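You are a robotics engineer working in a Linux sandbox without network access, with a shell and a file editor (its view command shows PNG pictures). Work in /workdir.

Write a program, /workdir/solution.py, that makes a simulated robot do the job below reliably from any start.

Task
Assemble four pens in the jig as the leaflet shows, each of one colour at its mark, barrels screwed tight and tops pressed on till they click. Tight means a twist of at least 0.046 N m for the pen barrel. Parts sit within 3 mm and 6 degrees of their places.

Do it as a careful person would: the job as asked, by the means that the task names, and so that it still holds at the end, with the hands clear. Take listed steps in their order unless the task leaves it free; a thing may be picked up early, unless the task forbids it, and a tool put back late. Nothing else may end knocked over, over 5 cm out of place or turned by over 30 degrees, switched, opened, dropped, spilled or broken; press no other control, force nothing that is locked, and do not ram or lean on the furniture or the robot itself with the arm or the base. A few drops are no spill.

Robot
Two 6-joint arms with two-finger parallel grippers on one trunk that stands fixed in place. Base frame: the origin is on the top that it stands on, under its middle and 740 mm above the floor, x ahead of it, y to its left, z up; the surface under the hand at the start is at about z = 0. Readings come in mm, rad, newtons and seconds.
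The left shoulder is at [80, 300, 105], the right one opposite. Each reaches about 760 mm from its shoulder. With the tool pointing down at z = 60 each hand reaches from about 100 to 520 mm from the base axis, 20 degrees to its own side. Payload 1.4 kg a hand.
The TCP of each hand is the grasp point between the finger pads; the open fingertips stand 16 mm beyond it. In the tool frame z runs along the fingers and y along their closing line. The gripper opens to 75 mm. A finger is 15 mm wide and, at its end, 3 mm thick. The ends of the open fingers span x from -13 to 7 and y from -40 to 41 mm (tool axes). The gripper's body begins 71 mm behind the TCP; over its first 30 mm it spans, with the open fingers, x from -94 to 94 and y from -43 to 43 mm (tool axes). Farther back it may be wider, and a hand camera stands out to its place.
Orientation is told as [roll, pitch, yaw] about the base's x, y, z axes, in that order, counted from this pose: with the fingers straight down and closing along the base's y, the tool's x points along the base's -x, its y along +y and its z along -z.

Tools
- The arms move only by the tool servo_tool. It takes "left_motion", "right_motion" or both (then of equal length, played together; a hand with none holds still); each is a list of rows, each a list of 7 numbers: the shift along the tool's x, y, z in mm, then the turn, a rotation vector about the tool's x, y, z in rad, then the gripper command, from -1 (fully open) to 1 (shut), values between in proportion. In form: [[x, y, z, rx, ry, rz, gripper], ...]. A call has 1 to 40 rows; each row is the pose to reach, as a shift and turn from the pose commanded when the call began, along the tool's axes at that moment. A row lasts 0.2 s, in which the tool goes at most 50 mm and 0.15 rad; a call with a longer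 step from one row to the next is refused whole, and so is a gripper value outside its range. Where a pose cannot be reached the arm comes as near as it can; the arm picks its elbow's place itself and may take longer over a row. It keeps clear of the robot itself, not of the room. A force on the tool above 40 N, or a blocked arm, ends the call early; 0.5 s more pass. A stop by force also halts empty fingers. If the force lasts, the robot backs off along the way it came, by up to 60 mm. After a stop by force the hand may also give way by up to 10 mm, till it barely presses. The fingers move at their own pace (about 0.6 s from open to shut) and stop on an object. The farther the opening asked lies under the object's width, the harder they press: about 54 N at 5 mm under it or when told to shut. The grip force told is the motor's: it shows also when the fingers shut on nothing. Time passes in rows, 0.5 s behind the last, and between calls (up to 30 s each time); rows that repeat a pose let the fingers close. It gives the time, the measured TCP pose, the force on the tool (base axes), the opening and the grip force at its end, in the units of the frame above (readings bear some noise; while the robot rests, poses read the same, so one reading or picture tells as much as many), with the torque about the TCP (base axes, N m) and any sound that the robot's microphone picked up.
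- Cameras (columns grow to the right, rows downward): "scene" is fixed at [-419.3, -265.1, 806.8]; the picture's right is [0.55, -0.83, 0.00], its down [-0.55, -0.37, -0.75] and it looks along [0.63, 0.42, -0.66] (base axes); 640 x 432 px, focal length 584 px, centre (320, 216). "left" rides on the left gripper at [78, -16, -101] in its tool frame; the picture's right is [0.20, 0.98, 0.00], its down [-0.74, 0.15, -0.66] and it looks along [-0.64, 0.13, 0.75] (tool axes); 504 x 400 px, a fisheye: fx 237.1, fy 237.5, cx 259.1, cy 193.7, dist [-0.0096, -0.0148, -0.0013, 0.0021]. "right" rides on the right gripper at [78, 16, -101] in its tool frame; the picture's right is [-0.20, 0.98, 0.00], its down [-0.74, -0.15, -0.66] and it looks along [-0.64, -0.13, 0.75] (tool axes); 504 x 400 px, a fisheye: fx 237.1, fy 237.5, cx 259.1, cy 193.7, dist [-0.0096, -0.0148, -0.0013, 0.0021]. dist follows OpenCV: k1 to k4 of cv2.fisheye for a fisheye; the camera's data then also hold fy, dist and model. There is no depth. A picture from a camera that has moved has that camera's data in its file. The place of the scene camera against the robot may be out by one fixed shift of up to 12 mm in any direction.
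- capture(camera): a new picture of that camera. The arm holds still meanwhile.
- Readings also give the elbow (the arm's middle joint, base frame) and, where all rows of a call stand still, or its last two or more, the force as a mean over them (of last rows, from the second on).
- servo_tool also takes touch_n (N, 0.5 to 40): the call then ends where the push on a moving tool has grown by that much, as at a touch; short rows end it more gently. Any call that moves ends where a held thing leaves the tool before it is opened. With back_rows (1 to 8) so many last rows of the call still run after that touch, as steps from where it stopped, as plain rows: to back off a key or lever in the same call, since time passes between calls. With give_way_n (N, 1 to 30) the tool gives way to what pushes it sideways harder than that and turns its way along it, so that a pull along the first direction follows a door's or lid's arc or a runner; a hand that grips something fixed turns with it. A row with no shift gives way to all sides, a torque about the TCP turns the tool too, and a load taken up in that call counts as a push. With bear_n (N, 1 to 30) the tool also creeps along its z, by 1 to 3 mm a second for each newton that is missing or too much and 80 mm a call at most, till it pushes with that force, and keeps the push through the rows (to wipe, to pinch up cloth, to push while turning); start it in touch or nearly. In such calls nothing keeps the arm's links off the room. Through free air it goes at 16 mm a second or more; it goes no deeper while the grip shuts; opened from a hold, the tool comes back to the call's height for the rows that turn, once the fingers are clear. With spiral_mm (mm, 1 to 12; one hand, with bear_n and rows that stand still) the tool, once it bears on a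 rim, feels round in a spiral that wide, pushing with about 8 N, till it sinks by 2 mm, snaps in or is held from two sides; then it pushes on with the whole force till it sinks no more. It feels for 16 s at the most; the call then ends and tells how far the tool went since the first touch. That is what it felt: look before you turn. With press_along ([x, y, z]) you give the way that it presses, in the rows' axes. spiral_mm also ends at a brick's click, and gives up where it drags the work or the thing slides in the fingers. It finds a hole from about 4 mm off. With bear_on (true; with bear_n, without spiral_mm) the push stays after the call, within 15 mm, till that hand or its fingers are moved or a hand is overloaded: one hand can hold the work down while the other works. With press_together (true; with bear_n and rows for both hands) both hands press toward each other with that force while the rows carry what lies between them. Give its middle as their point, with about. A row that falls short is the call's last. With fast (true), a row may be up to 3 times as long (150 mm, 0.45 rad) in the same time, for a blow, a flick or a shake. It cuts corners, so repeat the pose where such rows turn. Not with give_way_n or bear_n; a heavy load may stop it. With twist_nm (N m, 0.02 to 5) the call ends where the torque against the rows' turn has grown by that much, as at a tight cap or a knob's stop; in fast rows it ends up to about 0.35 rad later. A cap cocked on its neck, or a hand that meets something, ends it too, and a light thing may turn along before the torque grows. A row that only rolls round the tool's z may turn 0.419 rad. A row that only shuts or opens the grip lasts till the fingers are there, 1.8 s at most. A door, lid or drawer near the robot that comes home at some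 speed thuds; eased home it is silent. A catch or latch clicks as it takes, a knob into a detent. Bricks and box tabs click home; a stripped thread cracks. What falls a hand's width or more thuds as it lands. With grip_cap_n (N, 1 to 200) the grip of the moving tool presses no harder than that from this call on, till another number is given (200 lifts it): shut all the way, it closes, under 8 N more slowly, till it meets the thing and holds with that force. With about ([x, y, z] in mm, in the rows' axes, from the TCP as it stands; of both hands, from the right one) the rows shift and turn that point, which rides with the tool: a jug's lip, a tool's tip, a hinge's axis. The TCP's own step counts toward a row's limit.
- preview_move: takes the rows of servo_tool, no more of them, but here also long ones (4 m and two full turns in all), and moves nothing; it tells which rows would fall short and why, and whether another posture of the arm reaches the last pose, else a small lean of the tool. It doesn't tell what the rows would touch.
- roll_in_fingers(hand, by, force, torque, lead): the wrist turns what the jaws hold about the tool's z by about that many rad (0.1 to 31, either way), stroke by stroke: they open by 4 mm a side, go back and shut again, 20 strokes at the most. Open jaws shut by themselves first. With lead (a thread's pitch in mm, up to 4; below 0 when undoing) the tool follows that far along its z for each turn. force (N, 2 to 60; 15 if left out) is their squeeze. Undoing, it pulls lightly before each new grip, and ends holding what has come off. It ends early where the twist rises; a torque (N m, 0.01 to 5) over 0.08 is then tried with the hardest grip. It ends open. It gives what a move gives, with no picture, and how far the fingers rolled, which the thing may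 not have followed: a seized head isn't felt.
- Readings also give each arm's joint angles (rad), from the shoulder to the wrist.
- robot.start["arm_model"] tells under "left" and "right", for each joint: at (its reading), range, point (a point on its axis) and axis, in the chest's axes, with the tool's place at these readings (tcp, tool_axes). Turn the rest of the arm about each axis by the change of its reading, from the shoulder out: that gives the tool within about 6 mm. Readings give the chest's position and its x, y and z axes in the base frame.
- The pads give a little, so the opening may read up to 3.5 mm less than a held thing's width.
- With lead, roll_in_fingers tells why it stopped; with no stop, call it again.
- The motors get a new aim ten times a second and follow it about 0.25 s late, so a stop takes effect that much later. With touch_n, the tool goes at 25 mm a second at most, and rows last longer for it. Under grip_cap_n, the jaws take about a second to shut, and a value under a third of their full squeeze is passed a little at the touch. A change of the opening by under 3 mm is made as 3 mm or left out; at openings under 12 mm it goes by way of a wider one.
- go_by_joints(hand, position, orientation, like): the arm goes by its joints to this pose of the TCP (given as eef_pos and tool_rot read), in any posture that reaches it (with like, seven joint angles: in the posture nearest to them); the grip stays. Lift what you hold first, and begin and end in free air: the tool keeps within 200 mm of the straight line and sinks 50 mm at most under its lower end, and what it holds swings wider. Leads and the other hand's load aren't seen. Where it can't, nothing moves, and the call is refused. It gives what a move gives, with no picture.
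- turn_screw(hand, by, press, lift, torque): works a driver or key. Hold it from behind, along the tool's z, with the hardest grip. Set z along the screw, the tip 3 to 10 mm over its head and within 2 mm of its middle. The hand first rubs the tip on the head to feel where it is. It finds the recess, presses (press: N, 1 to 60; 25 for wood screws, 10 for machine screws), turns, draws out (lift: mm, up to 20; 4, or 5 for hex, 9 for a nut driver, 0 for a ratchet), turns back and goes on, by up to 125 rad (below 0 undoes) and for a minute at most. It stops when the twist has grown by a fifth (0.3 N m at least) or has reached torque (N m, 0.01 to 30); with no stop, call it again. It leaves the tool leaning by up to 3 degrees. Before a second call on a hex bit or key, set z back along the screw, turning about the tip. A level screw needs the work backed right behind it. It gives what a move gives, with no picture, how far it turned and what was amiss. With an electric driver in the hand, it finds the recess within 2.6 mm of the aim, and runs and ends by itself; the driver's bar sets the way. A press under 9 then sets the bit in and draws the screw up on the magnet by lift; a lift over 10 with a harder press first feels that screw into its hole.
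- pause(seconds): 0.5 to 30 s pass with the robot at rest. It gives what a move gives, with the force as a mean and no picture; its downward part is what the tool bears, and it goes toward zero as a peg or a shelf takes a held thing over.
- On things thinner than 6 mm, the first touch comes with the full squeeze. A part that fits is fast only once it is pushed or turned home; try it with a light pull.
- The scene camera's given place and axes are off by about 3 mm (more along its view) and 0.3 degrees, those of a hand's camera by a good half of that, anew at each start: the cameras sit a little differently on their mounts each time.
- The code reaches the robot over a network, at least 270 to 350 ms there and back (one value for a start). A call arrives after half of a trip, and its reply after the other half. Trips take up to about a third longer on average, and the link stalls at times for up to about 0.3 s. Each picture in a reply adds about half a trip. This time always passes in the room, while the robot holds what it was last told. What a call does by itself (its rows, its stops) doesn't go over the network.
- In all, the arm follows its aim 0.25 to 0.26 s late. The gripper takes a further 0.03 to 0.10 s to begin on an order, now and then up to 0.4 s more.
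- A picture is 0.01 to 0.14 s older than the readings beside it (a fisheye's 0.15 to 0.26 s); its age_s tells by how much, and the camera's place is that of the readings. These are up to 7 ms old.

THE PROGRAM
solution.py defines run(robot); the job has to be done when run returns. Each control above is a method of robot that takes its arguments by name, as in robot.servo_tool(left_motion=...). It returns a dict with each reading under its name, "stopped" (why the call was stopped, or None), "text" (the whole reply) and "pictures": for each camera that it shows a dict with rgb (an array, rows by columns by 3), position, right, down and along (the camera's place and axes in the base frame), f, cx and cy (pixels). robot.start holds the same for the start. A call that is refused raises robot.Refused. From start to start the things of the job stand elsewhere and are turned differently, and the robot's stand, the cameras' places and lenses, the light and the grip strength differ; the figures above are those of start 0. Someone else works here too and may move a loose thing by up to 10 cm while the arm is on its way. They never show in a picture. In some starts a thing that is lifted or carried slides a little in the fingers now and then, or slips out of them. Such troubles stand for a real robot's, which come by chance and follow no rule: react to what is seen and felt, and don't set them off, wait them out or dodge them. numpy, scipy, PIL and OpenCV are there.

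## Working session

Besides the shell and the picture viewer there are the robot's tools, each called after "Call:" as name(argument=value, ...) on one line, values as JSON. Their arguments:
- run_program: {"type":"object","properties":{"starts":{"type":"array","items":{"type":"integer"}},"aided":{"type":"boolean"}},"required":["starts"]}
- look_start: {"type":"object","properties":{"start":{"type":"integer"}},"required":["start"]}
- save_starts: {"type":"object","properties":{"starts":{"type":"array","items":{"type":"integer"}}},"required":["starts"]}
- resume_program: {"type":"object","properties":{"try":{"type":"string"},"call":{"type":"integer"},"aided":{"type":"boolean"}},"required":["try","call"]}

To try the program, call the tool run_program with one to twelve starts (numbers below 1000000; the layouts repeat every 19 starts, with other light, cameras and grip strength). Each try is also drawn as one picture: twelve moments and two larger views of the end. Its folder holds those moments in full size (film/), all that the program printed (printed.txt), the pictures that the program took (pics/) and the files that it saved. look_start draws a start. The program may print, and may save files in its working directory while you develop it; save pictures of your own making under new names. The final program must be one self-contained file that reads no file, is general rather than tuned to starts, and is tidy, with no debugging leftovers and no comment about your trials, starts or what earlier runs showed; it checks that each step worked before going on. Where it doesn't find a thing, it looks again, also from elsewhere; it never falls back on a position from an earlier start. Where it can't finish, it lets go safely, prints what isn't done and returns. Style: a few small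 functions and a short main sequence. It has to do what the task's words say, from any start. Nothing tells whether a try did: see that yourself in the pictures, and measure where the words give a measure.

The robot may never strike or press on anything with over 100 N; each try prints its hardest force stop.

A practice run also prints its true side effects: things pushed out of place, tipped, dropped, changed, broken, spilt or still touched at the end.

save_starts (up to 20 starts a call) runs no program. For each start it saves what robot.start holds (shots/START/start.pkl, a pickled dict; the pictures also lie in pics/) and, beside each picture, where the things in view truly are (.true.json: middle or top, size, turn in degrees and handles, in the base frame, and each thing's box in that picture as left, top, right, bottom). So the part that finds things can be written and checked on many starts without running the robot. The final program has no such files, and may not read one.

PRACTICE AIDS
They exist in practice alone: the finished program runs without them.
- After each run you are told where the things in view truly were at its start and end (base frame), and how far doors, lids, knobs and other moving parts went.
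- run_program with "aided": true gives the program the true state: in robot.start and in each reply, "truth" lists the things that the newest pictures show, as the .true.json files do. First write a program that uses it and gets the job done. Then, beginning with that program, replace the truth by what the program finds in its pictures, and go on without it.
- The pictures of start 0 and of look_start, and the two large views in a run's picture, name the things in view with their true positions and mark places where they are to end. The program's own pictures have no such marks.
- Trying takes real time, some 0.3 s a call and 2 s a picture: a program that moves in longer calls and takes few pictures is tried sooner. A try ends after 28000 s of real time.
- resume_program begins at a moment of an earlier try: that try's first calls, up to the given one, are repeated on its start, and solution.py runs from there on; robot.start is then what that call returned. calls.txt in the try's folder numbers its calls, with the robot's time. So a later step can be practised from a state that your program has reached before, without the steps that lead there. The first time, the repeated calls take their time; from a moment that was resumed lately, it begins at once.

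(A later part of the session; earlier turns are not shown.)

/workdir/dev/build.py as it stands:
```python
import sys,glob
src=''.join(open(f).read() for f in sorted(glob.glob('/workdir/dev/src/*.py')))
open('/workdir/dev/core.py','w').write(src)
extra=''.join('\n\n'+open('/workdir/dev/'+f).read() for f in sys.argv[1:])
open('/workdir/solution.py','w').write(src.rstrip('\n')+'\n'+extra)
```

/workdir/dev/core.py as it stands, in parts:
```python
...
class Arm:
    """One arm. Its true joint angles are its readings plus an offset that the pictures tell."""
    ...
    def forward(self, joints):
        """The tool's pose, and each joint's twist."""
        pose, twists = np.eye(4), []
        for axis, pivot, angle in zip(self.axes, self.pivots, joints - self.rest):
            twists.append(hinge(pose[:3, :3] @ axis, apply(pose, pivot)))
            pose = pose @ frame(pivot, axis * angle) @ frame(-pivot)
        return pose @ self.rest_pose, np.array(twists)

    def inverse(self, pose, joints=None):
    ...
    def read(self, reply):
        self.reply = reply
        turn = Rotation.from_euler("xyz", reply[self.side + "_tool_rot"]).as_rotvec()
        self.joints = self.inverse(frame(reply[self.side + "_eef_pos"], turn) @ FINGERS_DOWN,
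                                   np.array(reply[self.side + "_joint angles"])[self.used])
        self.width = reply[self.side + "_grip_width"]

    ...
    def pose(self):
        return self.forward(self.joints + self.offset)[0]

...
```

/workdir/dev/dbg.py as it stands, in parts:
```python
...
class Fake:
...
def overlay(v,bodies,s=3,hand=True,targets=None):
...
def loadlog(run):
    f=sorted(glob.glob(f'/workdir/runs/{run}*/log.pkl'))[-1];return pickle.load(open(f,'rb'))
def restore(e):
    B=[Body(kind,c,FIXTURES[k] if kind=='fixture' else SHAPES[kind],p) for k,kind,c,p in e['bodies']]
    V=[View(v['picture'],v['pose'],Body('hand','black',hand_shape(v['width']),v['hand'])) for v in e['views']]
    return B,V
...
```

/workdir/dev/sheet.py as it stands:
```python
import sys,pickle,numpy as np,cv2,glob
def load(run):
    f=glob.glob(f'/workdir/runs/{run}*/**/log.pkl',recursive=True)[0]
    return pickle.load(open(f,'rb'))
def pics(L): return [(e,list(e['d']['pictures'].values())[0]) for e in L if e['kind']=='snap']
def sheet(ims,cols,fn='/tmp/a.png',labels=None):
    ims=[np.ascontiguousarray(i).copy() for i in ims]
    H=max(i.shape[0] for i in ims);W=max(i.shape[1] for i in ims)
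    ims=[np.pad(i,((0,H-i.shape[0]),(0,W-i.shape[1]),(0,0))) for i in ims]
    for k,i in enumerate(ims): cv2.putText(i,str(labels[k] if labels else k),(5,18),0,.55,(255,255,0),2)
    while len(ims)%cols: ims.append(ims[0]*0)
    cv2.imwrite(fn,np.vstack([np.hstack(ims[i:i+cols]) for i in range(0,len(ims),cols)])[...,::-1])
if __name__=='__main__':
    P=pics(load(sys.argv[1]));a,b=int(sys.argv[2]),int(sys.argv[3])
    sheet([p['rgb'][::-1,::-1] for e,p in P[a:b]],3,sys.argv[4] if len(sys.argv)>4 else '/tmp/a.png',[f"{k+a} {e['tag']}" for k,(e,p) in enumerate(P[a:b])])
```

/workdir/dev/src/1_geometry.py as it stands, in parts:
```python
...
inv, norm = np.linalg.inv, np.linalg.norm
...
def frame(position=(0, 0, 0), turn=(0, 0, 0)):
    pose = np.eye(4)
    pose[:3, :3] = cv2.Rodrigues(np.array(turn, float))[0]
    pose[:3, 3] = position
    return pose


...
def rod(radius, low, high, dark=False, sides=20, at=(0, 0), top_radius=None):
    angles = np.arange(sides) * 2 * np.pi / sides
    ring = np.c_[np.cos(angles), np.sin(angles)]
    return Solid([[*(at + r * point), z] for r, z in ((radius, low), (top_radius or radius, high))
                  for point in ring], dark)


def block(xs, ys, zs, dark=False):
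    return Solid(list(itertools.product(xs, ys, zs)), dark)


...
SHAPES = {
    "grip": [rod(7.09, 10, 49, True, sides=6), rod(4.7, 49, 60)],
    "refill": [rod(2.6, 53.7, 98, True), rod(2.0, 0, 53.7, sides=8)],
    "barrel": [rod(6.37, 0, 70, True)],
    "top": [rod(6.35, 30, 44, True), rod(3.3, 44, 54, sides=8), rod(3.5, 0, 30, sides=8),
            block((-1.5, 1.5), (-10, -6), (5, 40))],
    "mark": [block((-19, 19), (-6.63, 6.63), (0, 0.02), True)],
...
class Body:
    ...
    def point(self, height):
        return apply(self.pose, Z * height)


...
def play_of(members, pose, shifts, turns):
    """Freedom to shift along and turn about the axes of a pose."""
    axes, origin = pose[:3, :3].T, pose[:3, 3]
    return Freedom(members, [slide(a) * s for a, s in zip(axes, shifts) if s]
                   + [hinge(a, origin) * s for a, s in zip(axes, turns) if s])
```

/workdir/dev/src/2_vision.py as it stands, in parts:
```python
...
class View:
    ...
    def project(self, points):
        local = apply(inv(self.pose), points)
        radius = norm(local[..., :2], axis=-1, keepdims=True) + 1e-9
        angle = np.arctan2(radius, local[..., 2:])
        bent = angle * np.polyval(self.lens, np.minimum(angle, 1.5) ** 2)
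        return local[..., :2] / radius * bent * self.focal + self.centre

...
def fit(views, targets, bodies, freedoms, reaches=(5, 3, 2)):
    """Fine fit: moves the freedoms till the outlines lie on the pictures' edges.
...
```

View /tmp/a.png

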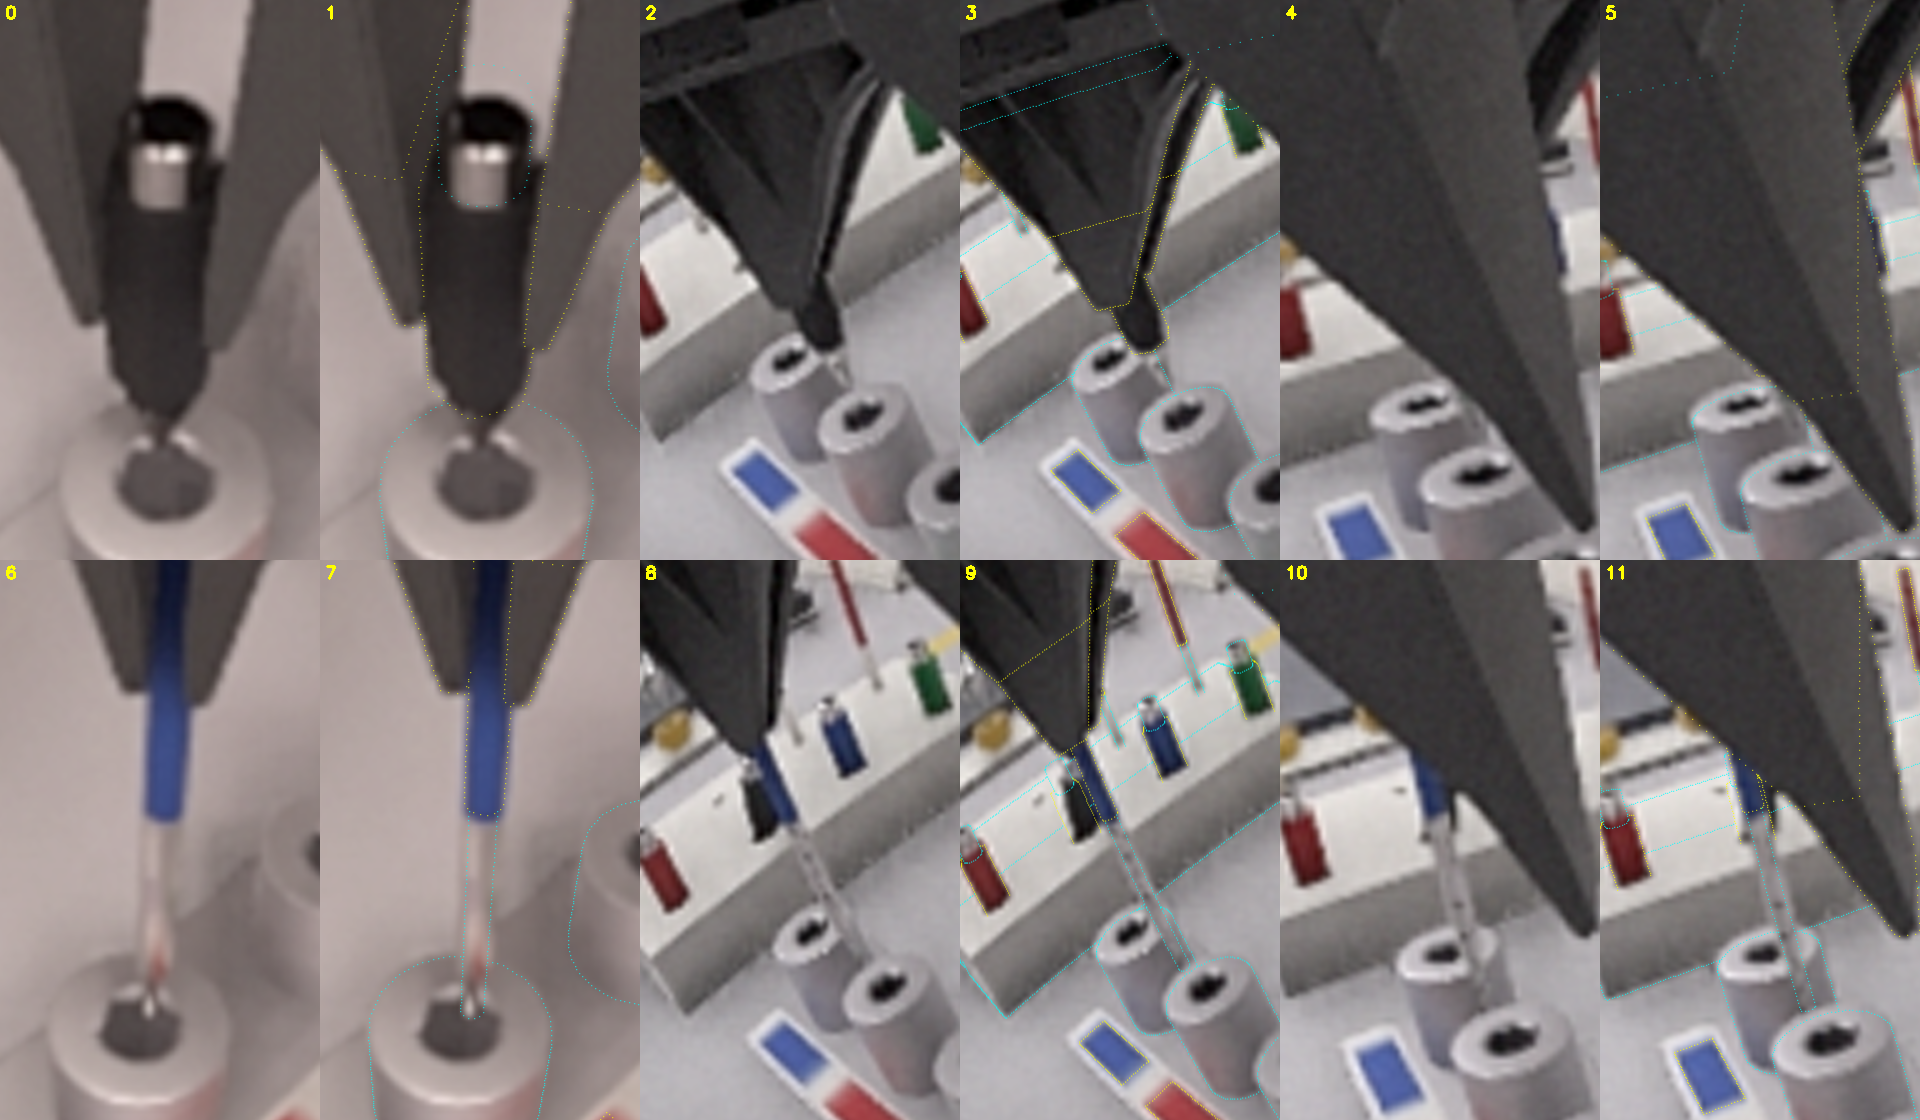

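View /tmp/b.png

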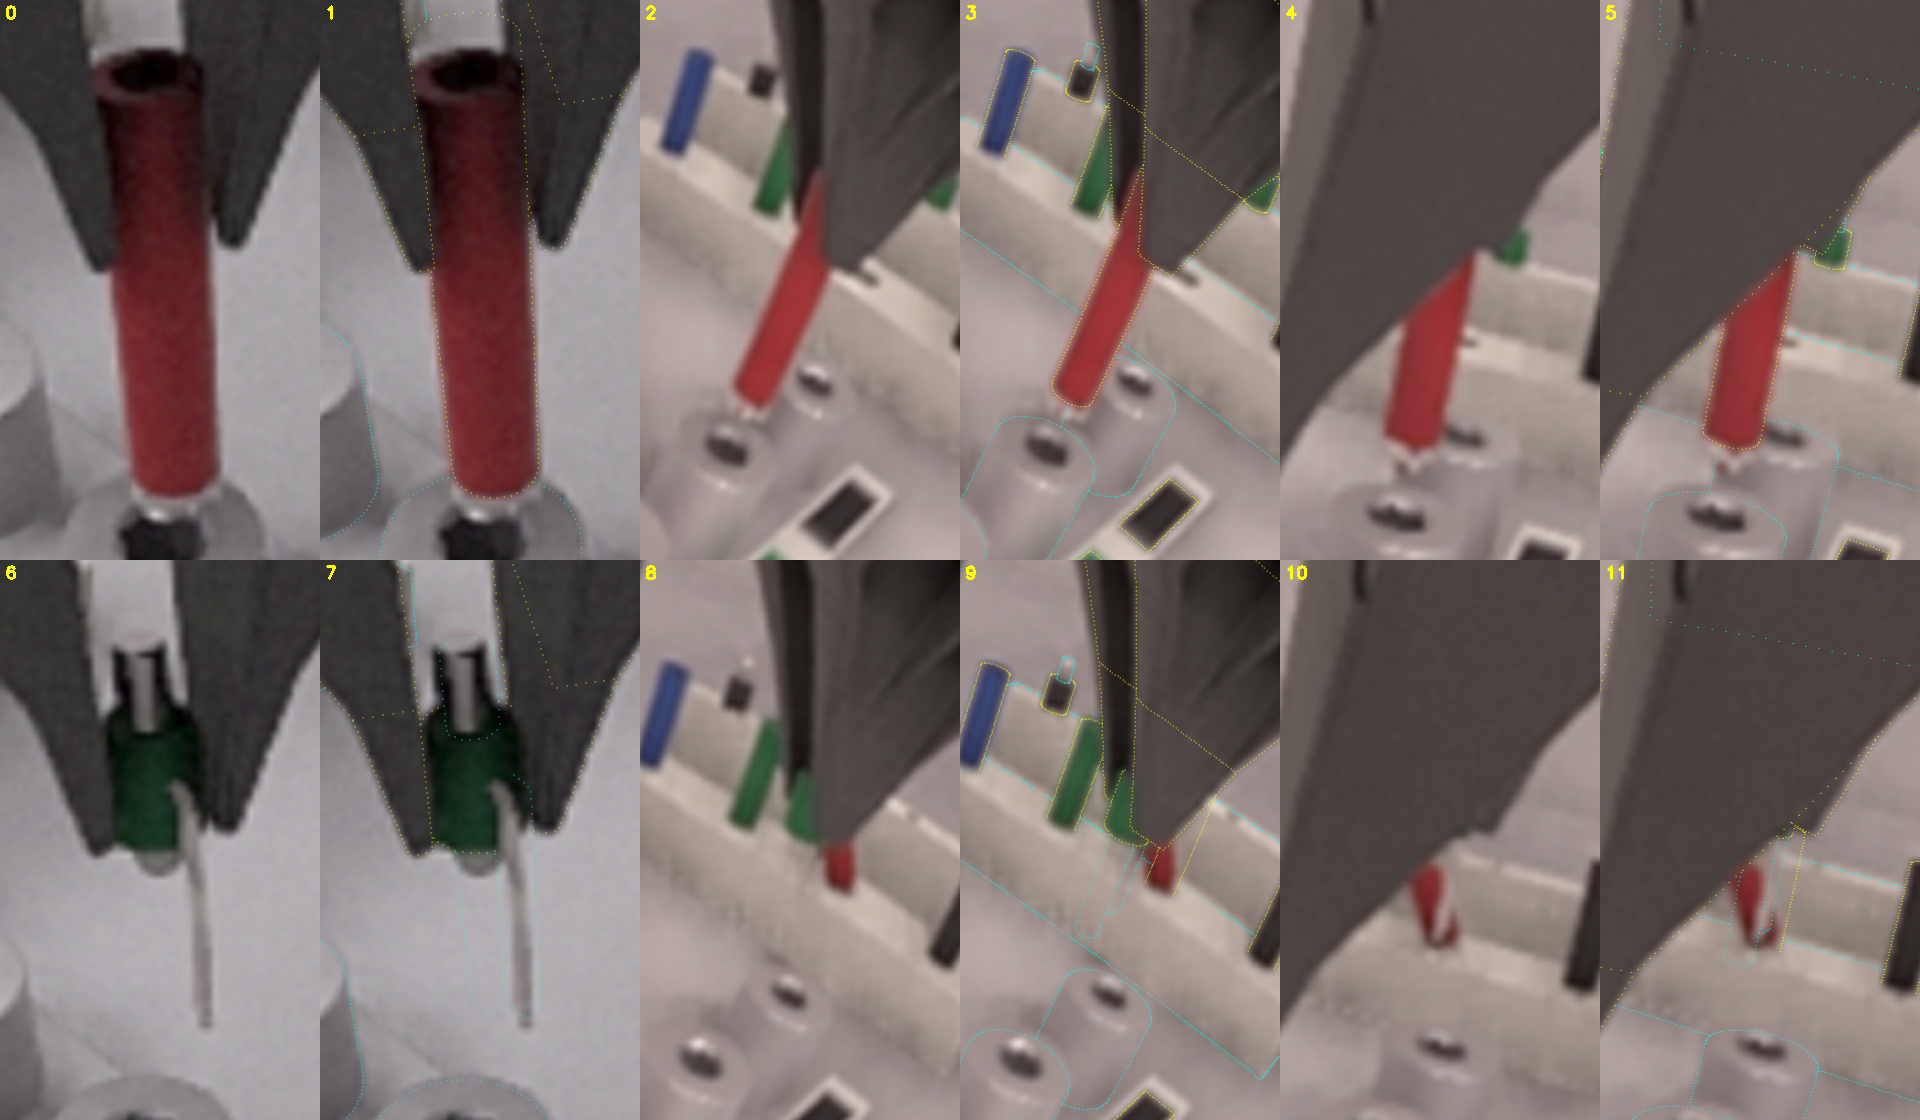

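```bash
cd /workdir/dev; cat > t3.py <<'E'
from dbg import *
L=loadlog('006')['log']
def scan(name,ks,make,vals,held=True):
    out=[]
    for x in vals:
        tot=0;info=[]
        for k in ks:
            e=L[k];B,V=restore(e);p=[b for b in B if str(b)==name][0];p.solids=make(x)
            bodies=B+[v.hand for v in V]
            s=fit(V,[p],bodies,[play_of([p],p.pose@frame(Z*40),(2,2,4),(.03,.03,.05))],(7,5,3,2,2))[p];tot+=s
        out.append(tot)
    print(name,dict(zip(np.round(vals,1).tolist(),np.round(out).tolist())))
scan('red barrel',(28,29,30,31,32,33),lambda x:[rod(6.37,x,70,True),rod(7,0,x)],np.arange(2,8,.5))
scan('blue refill',(16,17,18,19,20,21),lambda x:[rod(2.6,x,98,True),rod(2,0,x)],np.arange(50,57,.5))
scan('green top',(40,41,42,43,44,45),lambda x:[rod(6.35,30,x,True),rod(3.3,x,54),rod(4,22,30)],np.arange(40,47,.5))
# rulers with the hold as it was at the grasp
ims=[]
for k0,k,name,h in ((5,7,'black grip',30),(15,17,'blue refill',45),(27,29,'red barrel',35),(39,41,'green top',27)):
    e=L[k];B,V=restore(e);p=[b for b in B if str(b)==name][0]
    B0,V0=restore(L[k0]);p0=[b for b in B0 if str(b)==name][0]
    pin=(inv(V0[0].hand.pose)@p0.pose)
    z=(inv(V[0].hand.pose@pin)@p.pose)[2,3];print(name,'axial',z)
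    p.pose=p.pose@frame(-Z*z)
    for v in V:
        s=9;im=overlay(v,[],s,False).copy()
        for zz in range(0,100,5):
            if zz>{'grip':60,'refill':98,'barrel':70,'top':54}[p.kind]+1: break
            a=np.cross(p.pose[:3,2],p.point(zz)-v.pose[:3,3]);a/=norm(a)
            for r in (-9,0,9):
                u=(np.array([503,399])-v.project(p.point(zz)+a*r)+.5)*s-.5
                cv2.circle(im,tuple(np.round(u).astype(int).tolist()),1,(255,255,0),-1)
            cv2.putText(im,str(zz),tuple(np.round(u+[4,4]).astype(int).tolist()),0,.4,(255,255,0),1)
        c=np.array([503,399])-v.project(p.point(h))
        ims.append(cv2.getRectSubPix(im,(50*s,100*s),tuple(map(float,c*s))))
sheet(ims,4)
E
python3 t3.py
```

```text
red barrel {2.0: 380.0, 2.5: 383.0, 3.0: 399.0, 3.5: 366.0, 4.0: 370.0, 4.5: 387.0, 5.0: 351.0, 5.5: 356.0, 6.0: 373.0, 6.5: 335.0, 7.0: 342.0, 7.5: 359.0}
blue refill {50.0: 186.0, 50.5: 181.0, 51.0: 176.0, 51.5: 177.0, 52.0: 171.0, 52.5: 163.0, 53.0: 165.0, 53.5: 158.0, 54.0: 149.0, 54.5: 152.0, 55.0: 144.0, 55.5: 135.0, 56.0: 138.0, 56.5: 130.0}
green top {40.0: 43.0, 40.5: 40.0, 41.0: 40.0, 41.5: 41.0, 42.0: 39.0, 42.5: 40.0, 43.0: 42.0, 43.5: 39.0, 44.0: 39.0, 44.5: 43.0, 45.0: 40.0, 45.5: 41.0, 46.0: 42.0, 46.5: 39.0}
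black grip axial 5.7166384979413225
blue refill axial 0.6193083675261095
red barrel axial 4.897730874266745
green top axial -0.9882872353547547
```

View /tmp/a.png

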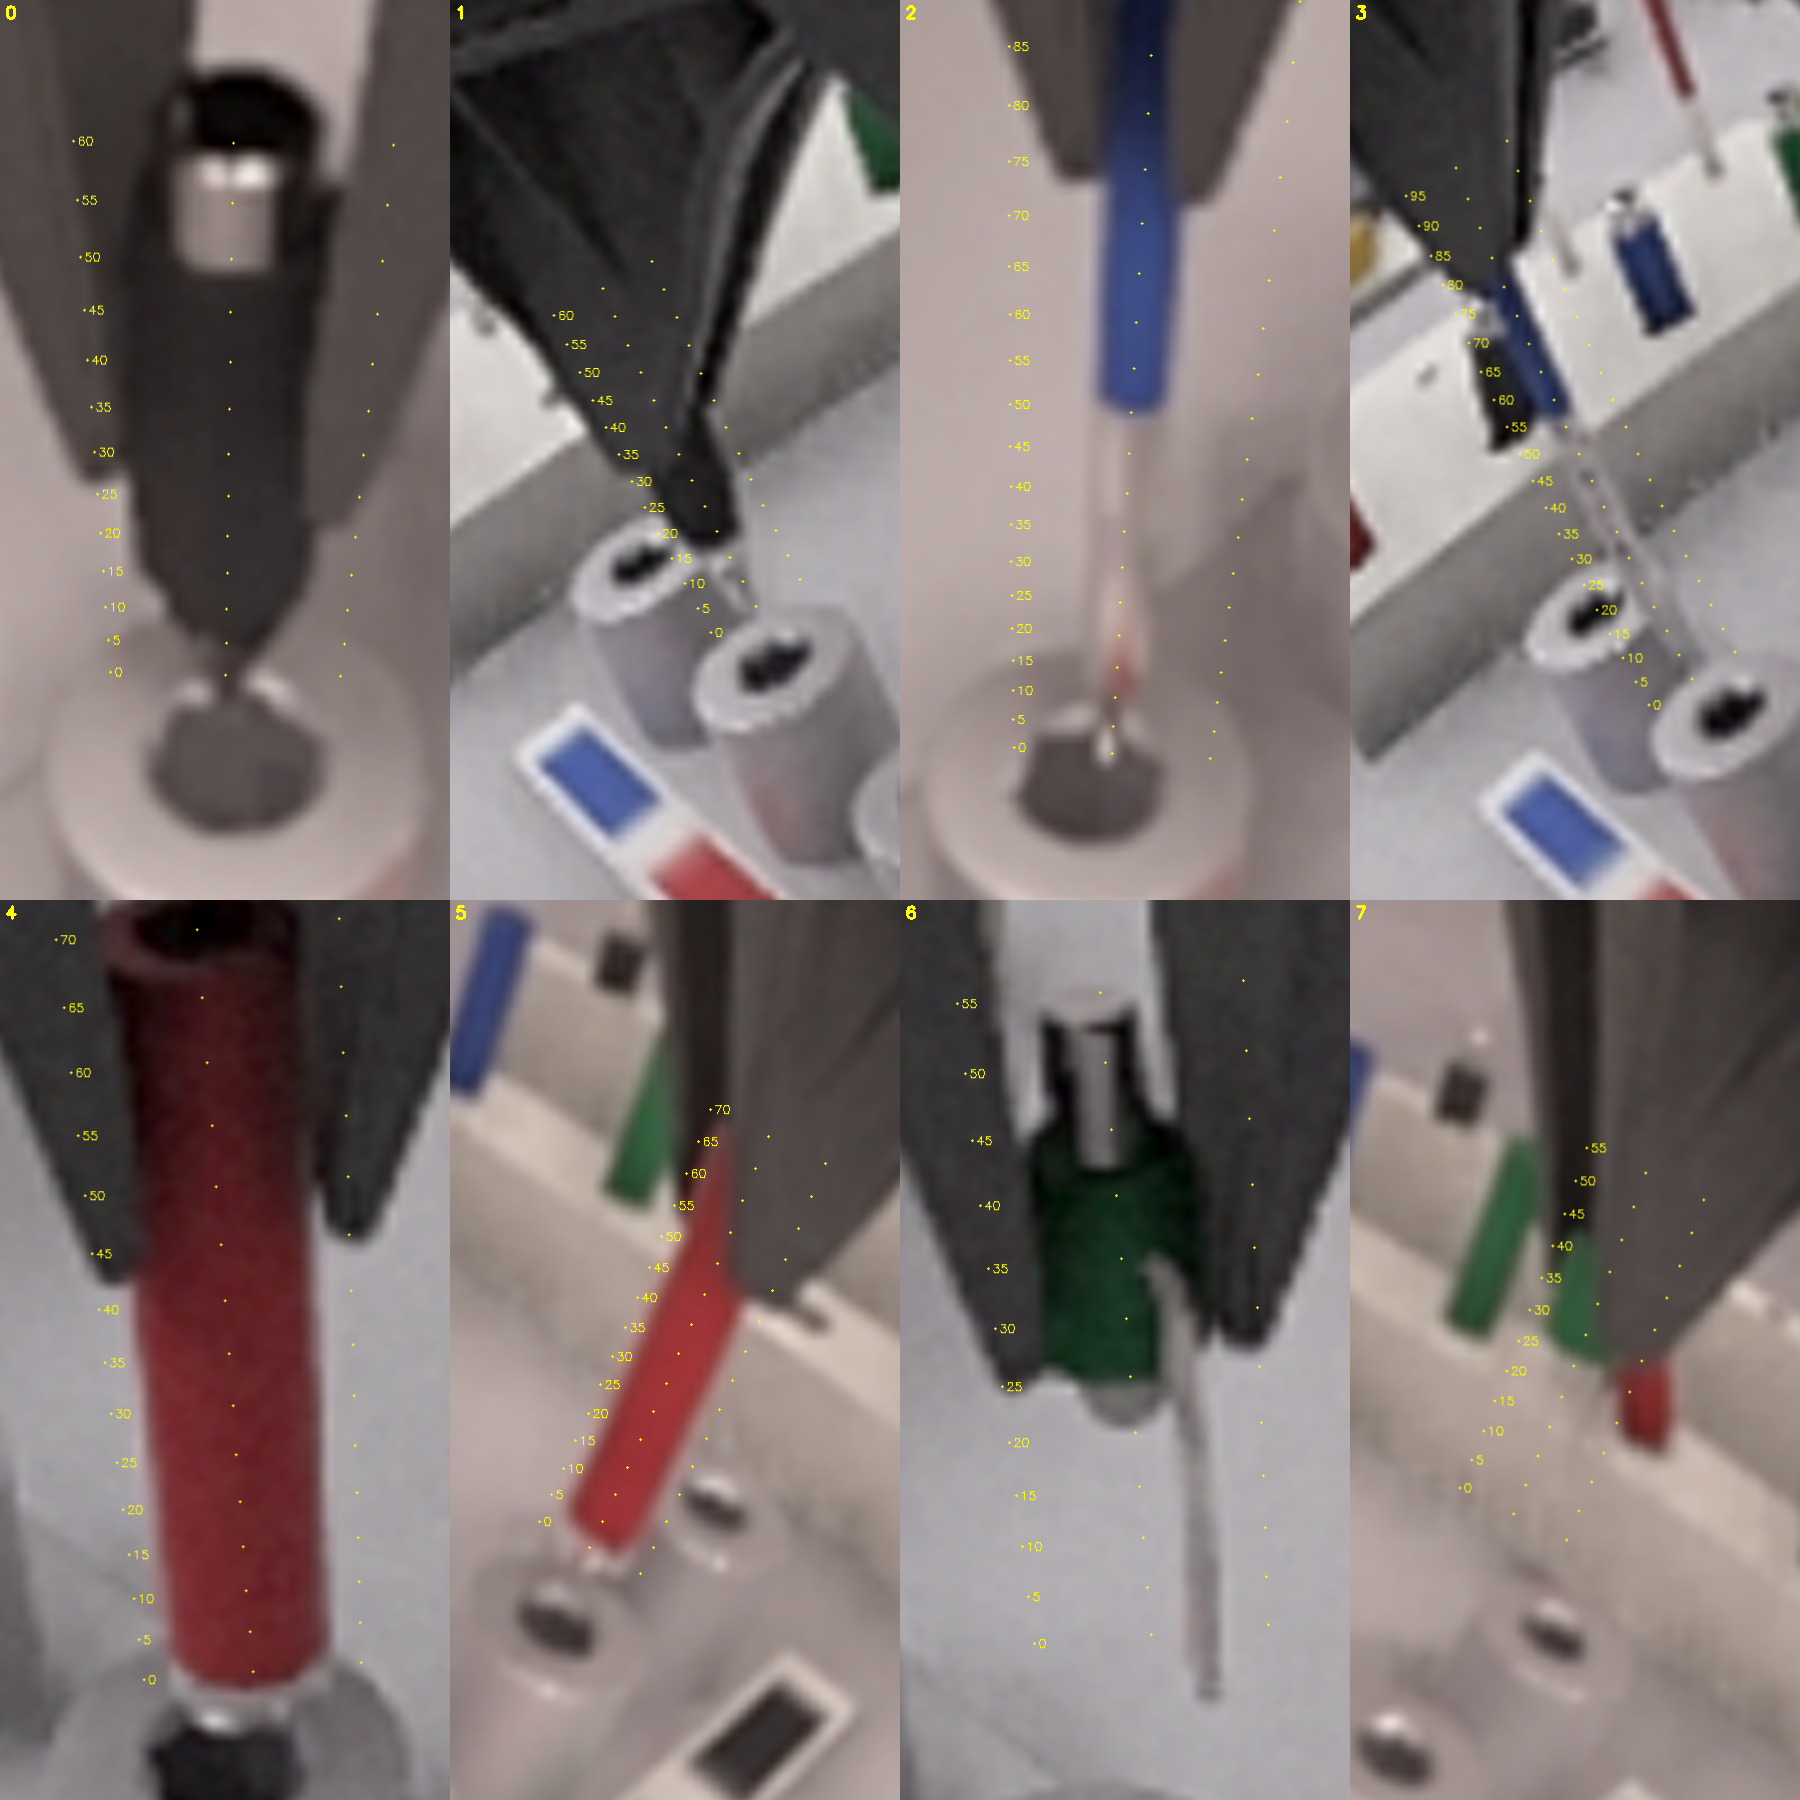

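```bash
cd /workdir/dev; python3 - <<'E'
def sub(f,a,b):
    s=open('src/'+f).read();assert a in s,(f,a);open('src/'+f,'w').write(s.replace(a,b))
sub('1_geometry.py','"grip": [rod(7.09, 10, 49, True, sides=6), rod(4.7, 49, 60)],','"grip": [rod(7.09, 16, 49.5, True, sides=6), rod(4.7, 49.5, 60), rod(2, 0, 16, top_radius=6)],')
sub('1_geometry.py','"barrel": [rod(6.37, 0, 70, True)],','"barrel": [rod(6.37, 5, 70, True), rod(7, 0, 5)],')
sub('1_geometry.py','''rod(3.5, 0, 30, sides=8),
            block((-1.5, 1.5), (-10, -6), (5, 40))],''','''rod(3.5, 22, 30, sides=8),
            block((-1.5, 1.5), (-10, -6), (0, 40))],''')
E
python3 build.py; cat > t4.py <<'E'
from dbg import *
D=loadlog('006');L=D['log'];st=pickle.load(open('../shots/0/start.pkl','rb'))
A={h:Arm(Fake(st),h) for h in('left','right')}
for k in (7,8,17,18,29,30,41,42):
    e=L[k];B,V=restore(e);H=[v.hand for v in V];bodies=B+H
    h0=H[0].pose.copy()
    s=fit([V[1]],[H[0]],bodies,[play_of([H[0]],H[0].pose,(3,3,3),(.003,.003,.003))],(5,3,2))
    ray=inv(h0)[:3,:3]@(h0[:3,3]-V[1].pose[:3,3]);ray/=norm(ray)
    print(k,e['views'][0]['side'],(inv(h0)@H[0].pose)[:3,3],'ray',ray,s[H[0]].round())
cmd={h:A[h].command.copy() for h in A}
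for i,(n,kw,d) in enumerate(D['calls']):
    if n!='servo_tool': continue
    h='left' if 'left_motion' in kw else 'right';rows=kw[h+'_motion'];a=A[h]
    cmd[h]=cmd[h]@frame(rows[-1][:3],rows[-1][3:6]);a.read(d)
    if len(rows)>=14 and np.abs(np.diff(np.array(rows)[-8:-2,:3],axis=0)).sum(1).min()<1e-9 and 'grip_cap_n' not in kw or (len(rows)<8 and 'grip_cap_n' not in kw):
        print(i,h,len(rows),(a.forward(a.joints)[0]-cmd[h])[:3,3],1000*(a.joints-a.inverse(cmd[h],a.joints)),d[h+'_wrist_force'])
E
python3 t4.py
```

```text
7 left [-0.2   0.11 -0.05] ray [0.64 0.69 0.33] 75.0
8 left [-1.99  1.22  2.41] ray [0.71 0.69 0.15] 8.0
17 left [-0.06  0.1   0.29] ray [0.7  0.71 0.12] 75.0
18 left [-1.76  1.59  1.99] ray [0.74 0.67 0.03] 7.0
29 right [-1.32  0.31  0.71] ray [ 0.7  -0.7   0.14] 54.0
30 right [ 0.01 -0.04  1.36] ray [ 0.73 -0.68 -0.09] 2.0
41 right [-1.26 -0.18  0.95] ray [ 0.7  -0.7   0.12] 58.0
42 right [-0.58 -0.58  0.7 ] ray [ 0.73 -0.67 -0.08] 9.0
0 left 5 [-0.9  0.6 -1.2] [ -8.06   4.75  -0.49   5.57 -12.11  -9.57] [4.1, 3.0, 3.3]
1 right 5 [-1.3  0.1  1.3] [ -4.07   5.42 -11.26  15.73  -8.34  -3.85] [4.4, -0.6, 3.9]
3 left 4 [ 7.2 -1.   2. ] [-14.37  14.75 -17.73 -12.26 -13.34 -15.19] [4.3, 0.5, 3.8]
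6 right 4 [6.3 0.5 1.6] [-11.76  10.17 -12.75 -13.07  -8.24 -12.73] [5.6, 0.3, 3.2]
9 left 4 [-0.7  2.   5.2] [ -3.01 -12.28  -9.88  12.92   7.18  13.63] [0.6, 0.6, 3.0]
12 right 4 [ 0.88 -2.86  3.49] [-7.36 -7.65 -7.03  7.94  9.    9.62] [0.7, -0.8, 1.6]
15 left 4 [ 4.29 -2.84  1.09] [  3.94   8.21 -10.22 -10.   -11.13 -12.87] [4.0, -2.0, 2.7]
18 right 4 [5.8  3.24 1.25] [  7.59  14.03 -14.03 -12.12  -5.27  -6.73] [4.1, 2.7, 3.0]
21 left 4 [-4.05  5.06 -0.46] [-11.16 -14.49  18.96   4.85 -10.3  -10.6 ] [-5.4, 5.2, -3.4]
24 right 4 [-4.47 -1.84 -1.47] [  1.72 -19.3   27.07  -8.45  -3.9   -6.24] [-5.9, -4.7, -5.0]
27 left 4 [ 6.85 -2.89  2.07] [-13.18  19.03 -20.21 -10.93  -9.54 -14.38] [3.9, -0.2, 3.7]
30 right 4 [4.5  1.87 1.16] [ -9.51  11.37 -10.82  -9.79  -6.93 -13.16] [3.2, -0.2, 3.3]
33 left 4 [-9.36 -1.6  -4.56] [  4.73 -15.1   31.1    8.4    8.78  10.56] [-4.4, -2.3, -4.5]
36 right 4 [-7.26  1.62 -1.95] [  6.12 -11.71  17.21  12.54   5.52  10.38] [-3.7, 0.9, -3.9]
39 left 4 [ 0.18  3.01 -1.97] [-17.54 -11.68  19.16 -13.   -17.56 -23.96] [-2.4, 5.4, -4.4]
42 right 4 [0.94 3.2  2.83] [ -0.62  -8.12  -3.57 -12.25  -9.16  -5.7 ] [0.2, -0.4, 1.6]
45 left 4 [5.03 1.35 0.95] [  6.85   4.74  -5.8  -16.18   8.88   6.58] [3.6, -1.7, 3.5]
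48 right 4 [ 5.2  -0.2   2.77] [ 12.58   7.16 -14.25  -9.55  12.12  17.42] [3.9, 1.6, 3.1]
52 left 15 [-1.04  0.86 -1.74] [-2.1   0.09  7.54 -3.31 -1.45 -3.15] [-3.8, 2.1, -2.4]
54 left 40 [-1.05  0.49 -0.98] [-1.72  3.54  1.76  1.74 -2.55 -1.32] [2.1, -1.6, 0.2]
55 left 1 [-1.05  0.49 -0.98] [-1.72  3.54  1.76  1.74 -2.55 -1.32] [2.3, -1.4, -0.4]
57 left 39 [-1.29  0.28 -1.07] [-0.84  2.53  3.    0.81 -2.28  2.07] [2.2, -0.7, -0.9]
59 left 39 [-1.24  0.47 -1.65] [-0.62  2.52  5.3  -2.01 -1.72 -1.39] [1.5, -0.3, -1.6]
65 left 2 [ 1.67 -0.12 -6.25] [ -3.41  20.14   8.58 -12.96  -1.54  -2.8 ] [0.4, -0.6, -3.5]
67 left 16 [ 0.2  1.4 -2.1] [-4.33  4.55  3.88 -0.14 -2.63 -2.94] [-2.0, 0.7, -1.1]
71 right 4 [  5.51 -18.41  14.09] [-45.22 -27.   -45.52  93.96  36.46  36.51] [2.2, 1.0, 3.0]
75 left 3 [ 0.96  1.47 -7.24] [ -2.38  12.47  15.59 -11.22   3.84  -6.66] [-1.4, 2.4, -3.8]
77 left 40 [ 1.22 -0.54  0.23] [  6.14  16.73 -14.93  10.82   6.09  -7.42] [4.2, -3.1, -0.3]
78 left 2 [-0.28  0.26 -0.84] [-0.58  5.69 -0.84  1.99 -0.31 -1.13] [0.0, -2.0, -0.7]
80 left 39 [ 0.78  0.43 -0.87] [-4.64  6.74 -2.31 -0.07 -2.56 -3.32] [1.1, -0.4, -0.9]
82 left 39 [-0.63  0.8  -0.43] [-3.07  3.31 -0.06  3.56 -1.88 -2.68] [0.0, -1.6, -0.1]
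87 left 4 [ 0.69  0.5  -7.21] [ -3.62  18.8   13.97 -15.15  -1.41  -4.72] [0.8, 0.8, -3.5]
88 right 2 [ -2.49 -13.12   8.61] [-36.6    5.97 -41.4   68.68  24.03  22.62] [1.6, 1.6, -0.9]
89 left 7 [-0.04 -1.85 -5.4 ] [17.71 14.4  11.62 -8.83 15.97 25.16] [0.0, -2.0, -3.6]
90 left 15 [ 0.08  0.53 -1.88] [ 0.28  5.13  3.89 -3.11  4.21  2.8 ] [0.8, -0.4, -0.1]
92 left 40 [ 0.18  0.82 -0.13] [-3.02  2.36 -1.13  0.75  2.41  3.63] [0.3, -1.0, 0.6]
93 left 1 [ 0.18  0.72 -0.13] [-2.45  2.49 -1.23  0.86  2.14  2.22] [0.0, -0.3, -0.5]
99 left 3 [ 0.62  1.49 -2.09] [ -1.1   -7.33  13.63 -13.92   8.57   1.66] [-3.3, 0.1, -4.9]
101 left 15 [-1.85  1.52 -1.82] [ 0.39  0.66  6.38  3.57 -2.51  1.44] [-1.6, 0.4, -1.0]
105 right 4 [  8.02 -18.67  14.19] [-53.27  -5.76 -61.57  91.96  33.73  34.38] [0.8, -0.5, 3.7]
109 left 3 [-0.05 -0.62  0.64] [ 0.48 -8.47  7.07 -9.93 -2.29 -2.59] [-4.8, 4.9, -5.3]
111 left 40 [0.47 0.45 1.35] [  2.21  10.25 -12.37  11.18   4.17  -6.23] [3.6, -1.1, 3.6]
112 left 2 [-0.75  0.41 -0.41] [-1.93 -1.63  2.64  0.61 -0.26  1.66] [-0.4, 0.4, 0.4]
114 left 39 [-0.99 -0.4  -0.73] [2.37 2.93 0.73 2.99 0.39 4.28] [0.9, -2.2, -0.4]
116 left 39 [ 0.3  -0.21  0.2 ] [-0.67  3.49 -3.16  1.93 -1.83 -0.53] [1.5, -0.9, 0.8]
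121 left 4 [ 1.83  0.09 -3.64] [  8.75  -6.01  19.07 -24.48  14.64   8.27] [-4.7, -1.9, -4.8]
122 left 6 [-0.16  0.64  3.59] [ -9.48  -0.45 -13.92  14.23 -12.05 -13.77] [2.1, 1.6, 3.1]
123 right 4 [ -0.37 -17.06  16.12] [-52.43  -5.51 -63.93  95.7   14.39  10.12] [0.7, 0.0, 4.1]
124 right 15 [ -2.05 -16.08   8.63] [-36.33  -3.78 -36.68  80.67  30.82  27.87] [0.5, -0.3, 0.3]
126 right 40 [ -1.59 -18.24   8.59] [-45.55 -16.43 -29.17  86.58  26.26  23.12] [0.8, 0.2, 0.4]
127 right 1 [ -1.59 -18.24   8.59] [-45.55 -16.43 -29.17  86.58  26.26  23.12] [1.7, 0.6, 0.7]
129 right 39 [ -1.34 -17.5   10.44] [-43.19 -23.12 -31.44  89.17  25.4   23.8 ] [-0.5, -0.4, 0.4]
131 right 39 [ -2.35 -18.82   9.09] [-43.44 -25.22 -25.06  89.09  28.06  25.57] [-0.4, 0.7, 0.3]
137 right 3 [ -1.29 -13.28   4.52] [-33.38   9.31 -31.54  65.68  21.99  32.52] [-1.7, -0.5, -4.0]
139 right 15 [ 10.02 -14.94   4.36] [-46.9    9.13 -34.38  69.79   9.02  23.63] [-0.5, -1.4, -1.1]
143 left 4 [1.23 1.73 0.22] [ -0.3    8.66 -10.32  10.75  15.81  15.01] [4.5, -1.8, 3.7]
147 right 3 [ 12.14 -13.74   2.85] [-48.79  18.21 -38.55  63.7   10.55  17.89] [-2.3, -4.0, -4.3]
149 right 40 [  0.1  -16.19  10.66] [-35.33  -1.85 -49.29  94.09  34.83  21.77] [4.1, 3.3, 2.2]
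150 right 2 [ -0.9  -16.9   10.49] [-41.41 -18.38 -34.38  83.27  27.16  27.39] [-0.2, -0.2, 0.6]
152 right 39 [ -0.65 -17.21  10.1 ] [-44.64 -11.18 -38.19  87.11  24.98  26.46] [1.2, 0.1, 0.7]
154 right 39 [ -1.67 -18.32   9.47] [-43.   -16.67 -31.46  86.12  28.51  23.68] [0.9, 0.1, 0.1]
159 right 4 [ -2.   -12.97   3.08] [-33.16   4.26 -21.67  58.79  17.15  29.36] [-1.0, -0.3, -5.0]
160 left 2 [-1.54 -2.07 -1.78] [ 7.03 -0.81  7.69 -4.8  -8.4  -6.31] [0.2, -0.2, -3.0]
162 right 15 [ -5.56 -17.67  12.28] [-48.62 -21.42 -38.82  85.36  33.35  23.22] [0.4, 0.1, -0.5]
164 right 40 [ -7.03 -18.73  12.06] [-48.41 -39.76 -26.68  92.01  36.5   18.55] [1.9, 0.2, 0.7]
165 right 1 [ -7.03 -18.73  12.06] [-48.41 -39.76 -26.68  92.01  36.5   18.55] [2.7, 0.7, 1.1]
167 right 39 [ -5.73 -18.78  12.49] [-51.04 -36.38 -30.66  90.64  36.34  23.3 ] [3.2, 0.4, 1.7]
169 right 39 [ -6.48 -17.05  12.38] [-49.84 -42.19 -25.55  86.02  27.53  24.61] [1.6, -1.1, 0.3]
175 right 3 [ -7.02 -15.56   6.64] [-35.22  -5.22 -28.6   67.15  40.05  38.85] [-1.0, 2.5, -4.3]
177 right 15 [ 10.69 -16.26   4.13] [-50.94   7.97 -31.98  69.1    9.36  23.64] [0.5, 0.3, -0.9]
181 left 4 [0.11 3.54 0.13] [-7.22  6.69 -9.76 19.45  8.62  8.73] [3.4, -0.3, 1.9]
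185 right 3 [ 14.54 -15.12   6.13] [-53.1    5.69 -35.56  57.27  17.56  14.33] [-1.7, -6.1, -4.8]
187 right 40 [ -6.27 -17.65  11.08] [-49.08 -24.29 -33.5   81.98  33.63  22.57] [0.8, 0.6, -0.6]
188 right 1 [ -6.27 -17.65  11.08] [-49.08 -24.29 -33.5   81.98  33.63  22.57] [0.9, -0.5, 0.3]
190 right 39 [ -7.   -17.56  10.57] [-47.7  -25.18 -31.    81.27  35.13  25.46] [0.5, -0.2, -0.5]
192 right 39 [ -6.81 -18.03  11.22] [-52.62 -27.12 -32.18  83.09  31.75  20.65] [1.6, 1.0, 0.8]
197 right 4 [ -4.97 -16.89   9.33] [-53.97 -25.32 -23.42  60.16  24.17  16.32] [-2.1, -1.9, -3.0]
```

```bash
cd /workdir/dev; cat > t5.py <<'E'
from dbg import *
D=loadlog('006');L=D['log'];st=pickle.load(open('../shots/0/start.pkl','rb'))
A={h:Arm(Fake(st),h) for h in('left','right')}
cmd={h:A[h].command.copy() for h in A};E=[];T=[]
for i,(n,kw,d) in enumerate(D['calls']):
    if n!='servo_tool': continue
    h='left' if 'left_motion' in kw else 'right';rows=kw[h+'_motion'];a=A[h]
    cmd[h]=cmd[h]@frame(rows[-1][:3],rows[-1][3:6]);a.read(d)
    if h=='right' and i>=71: continue
    P,tw=a.forward(a.joints);F=np.array(d.get(h+'_mean force',d[h+'_wrist_force']));M=np.array(d[h+'_ft_torque'])
    tau=tw[:,:3]@M+(tw[:,3:]+np.cross(tw[:,:3],P[:3,3]))@F/1000
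    E.append(a.joints-a.inverse(cmd[h],a.joints));T.append(tau)
E,T=np.array(E),np.array(T)
for j in range(6):
    c=np.polyfit(E[:,j],T[:,j],1);print(j,c,np.corrcoef(E[:,j],T[:,j])[0,1].round(2),T[:,j].std().round(3),(T[:,j].std()/E[:,j].std()).round(1))
print(np.c_[1000*E,T][:40])
E
python3 t5.py
```

```text
0 [24.2   0.01] 0.68 0.319 35.7
1 [-19.69   0.06] -0.39 0.535 50.1
2 [89.17 -0.06] 0.88 1.517 101.6
3 [ 1.11 -0.07] 0.02 0.898 55.8
4 [-4.47  0.01] -0.19 0.225 23.2
5 [ 5.42 -0.01] 0.54 0.118 10.0
[[ -8.06   4.75  -0.49   5.57 -12.11  -9.57  -0.76  -0.41  -1.56  -0.96   0.46  -0.19]
 [ -4.07   5.42 -11.26  15.73  -8.34  -3.85  -0.15  -0.53  -1.77  -1.06   0.05  -0.04]
 [-14.53  15.15 -18.42 -12.12 -13.88 -17.29  -0.35  -0.26  -1.54  -1.25   0.25  -0.05]
 [-14.37  14.75 -17.73 -12.26 -13.34 -15.19  -0.38  -0.47  -1.74  -1.16   0.19  -0.04]
 [-11.88  12.04 -14.64 -11.46  -9.91 -16.56  -0.29  -0.47  -1.79  -1.19   0.19  -0.06]
 [-11.76  10.17 -12.75 -13.07  -8.24 -12.73  -0.36  -0.49  -1.82  -1.18   0.27  -0.09]
 [ -2.66 -11.52 -10.98  14.21   9.58  18.8   -0.09  -0.76  -1.12  -0.17   0.11   0.03]
 [ -3.01 -12.28  -9.88  12.92   7.18  13.63  -0.16  -0.61  -0.76   0.03   0.09   0.06]
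 [ -7.4   -7.9   -8.06  10.11  11.66  16.38  -0.28  -0.58  -0.45   0.27   0.2    0.01]
 [ -7.36  -7.65  -7.03   7.94   9.     9.62  -0.31  -0.45  -0.29   0.31   0.22   0.04]
 [  5.06   8.58 -10.89 -11.81 -10.8  -16.88   0.39  -0.46  -1.63  -0.99  -0.35   0.07]
 [  3.94   8.21 -10.22 -10.   -11.13 -12.87   0.32  -0.39  -1.73  -1.15  -0.26   0.06]
 [  8.77  15.04 -15.54 -11.51  -5.15 -10.44   0.39  -0.57  -1.8   -1.04  -0.3    0.04]
 [  7.59  14.03 -14.03 -12.12  -5.27  -6.73   0.33  -0.37  -1.69  -1.14  -0.33   0.11]
 [-12.28 -14.57  19.52   4.96 -13.19 -11.68  -0.43   0.8    2.32   1.59   0.23  -0.29]
 [-11.16 -14.49  18.96   4.85 -10.3  -10.6   -0.46   1.01   2.67   1.79   0.26  -0.31]
 [  0.85 -20.22  28.51  -9.27  -6.29  -7.12  -0.4    1.04   2.73   1.71   0.25  -0.31]
 [  1.72 -19.3   27.07  -8.45  -3.9   -6.24  -0.35   0.94   2.65   1.7    0.2   -0.28]
 [-13.46  19.42 -20.87 -10.69  -9.59 -14.65  -0.33  -0.57  -1.54  -0.69   0.25  -0.05]
 [-13.18  19.03 -20.21 -10.93  -9.54 -14.38  -0.24  -0.37  -1.56  -0.89   0.23  -0.05]
 [ -9.66  12.28 -11.76  -9.78  -6.96 -13.32  -0.19  -0.42  -1.38  -0.71   0.24  -0.09]
 [ -9.51  11.37 -10.82  -9.79  -6.93 -13.16  -0.23  -0.36  -1.52  -0.87   0.24  -0.08]
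 [  4.63 -15.93  33.02   8.07   9.45  12.38   0.2    0.86   2.37   1.38  -0.14   0.21]
 [  4.73 -15.1   31.1    8.4    8.78  10.56   0.29   0.72   2.26   1.43  -0.18   0.22]
 [  6.61 -11.03  17.03  13.32   7.54  17.64   0.03   0.66   2.03   1.21  -0.     0.11]
 [  6.12 -11.71  17.21  12.54   5.52  10.38   0.31   0.64   1.98   1.26  -0.19   0.18]
 [-17.09 -12.5   20.32 -13.71 -17.85 -26.52  -0.34   0.92   2.3    1.05   0.24  -0.25]
 [-17.54 -11.68  19.16 -13.   -17.56 -23.96  -0.39   0.71   2.34   1.36   0.29  -0.3 ]
 [ -1.77  -7.99  -4.03 -12.26 -12.13 -10.76  -0.17  -0.39  -0.51  -0.12   0.1   -0.06]
 [ -0.62  -8.12  -3.57 -12.25  -9.16  -5.7   -0.31  -0.36  -0.45  -0.11   0.18  -0.1 ]
 [  7.26   4.97  -6.31 -16.44  10.83  10.9    0.18  -0.31  -1.44  -0.93  -0.17   0.06]
 [  6.85   4.74  -5.8  -16.18   8.88   6.58   0.33  -0.36  -1.52  -0.9   -0.3    0.13]
 [ 12.67   7.53 -14.84  -9.58  13.12  21.39   0.31  -0.49  -1.76  -0.99  -0.33   0.11]
 [ 12.58   7.16 -14.25  -9.55  12.12  17.42   0.27  -0.37  -1.58  -0.97  -0.29   0.13]
 [  1.32 -16.09   9.33  13.5   -0.66  15.73  -0.33   0.14   0.66   0.53   0.2   -0.01]
 [-10.   -12.83  20.22  10.55 -14.28 -11.11  -0.36   0.63   2.37   1.43   0.32  -0.19]
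 [ -2.1    0.09   7.54  -3.31  -1.45  -3.15  -0.01   0.47   1.65   0.88   0.07  -0.06]
 [ -1.72   3.54   1.76   1.74  -2.55  -1.32   0.08  -0.12  -0.81  -0.56  -0.05   0.05]
 [ -1.72   3.54   1.76   1.74  -2.55  -1.32   0.06  -0.08  -0.69  -0.53  -0.02  -0.03]
 [ -0.84   2.53   3.     0.81  -2.28   2.07  -0.04   0.1   -0.5   -0.54   0.08  -0.04]]
```

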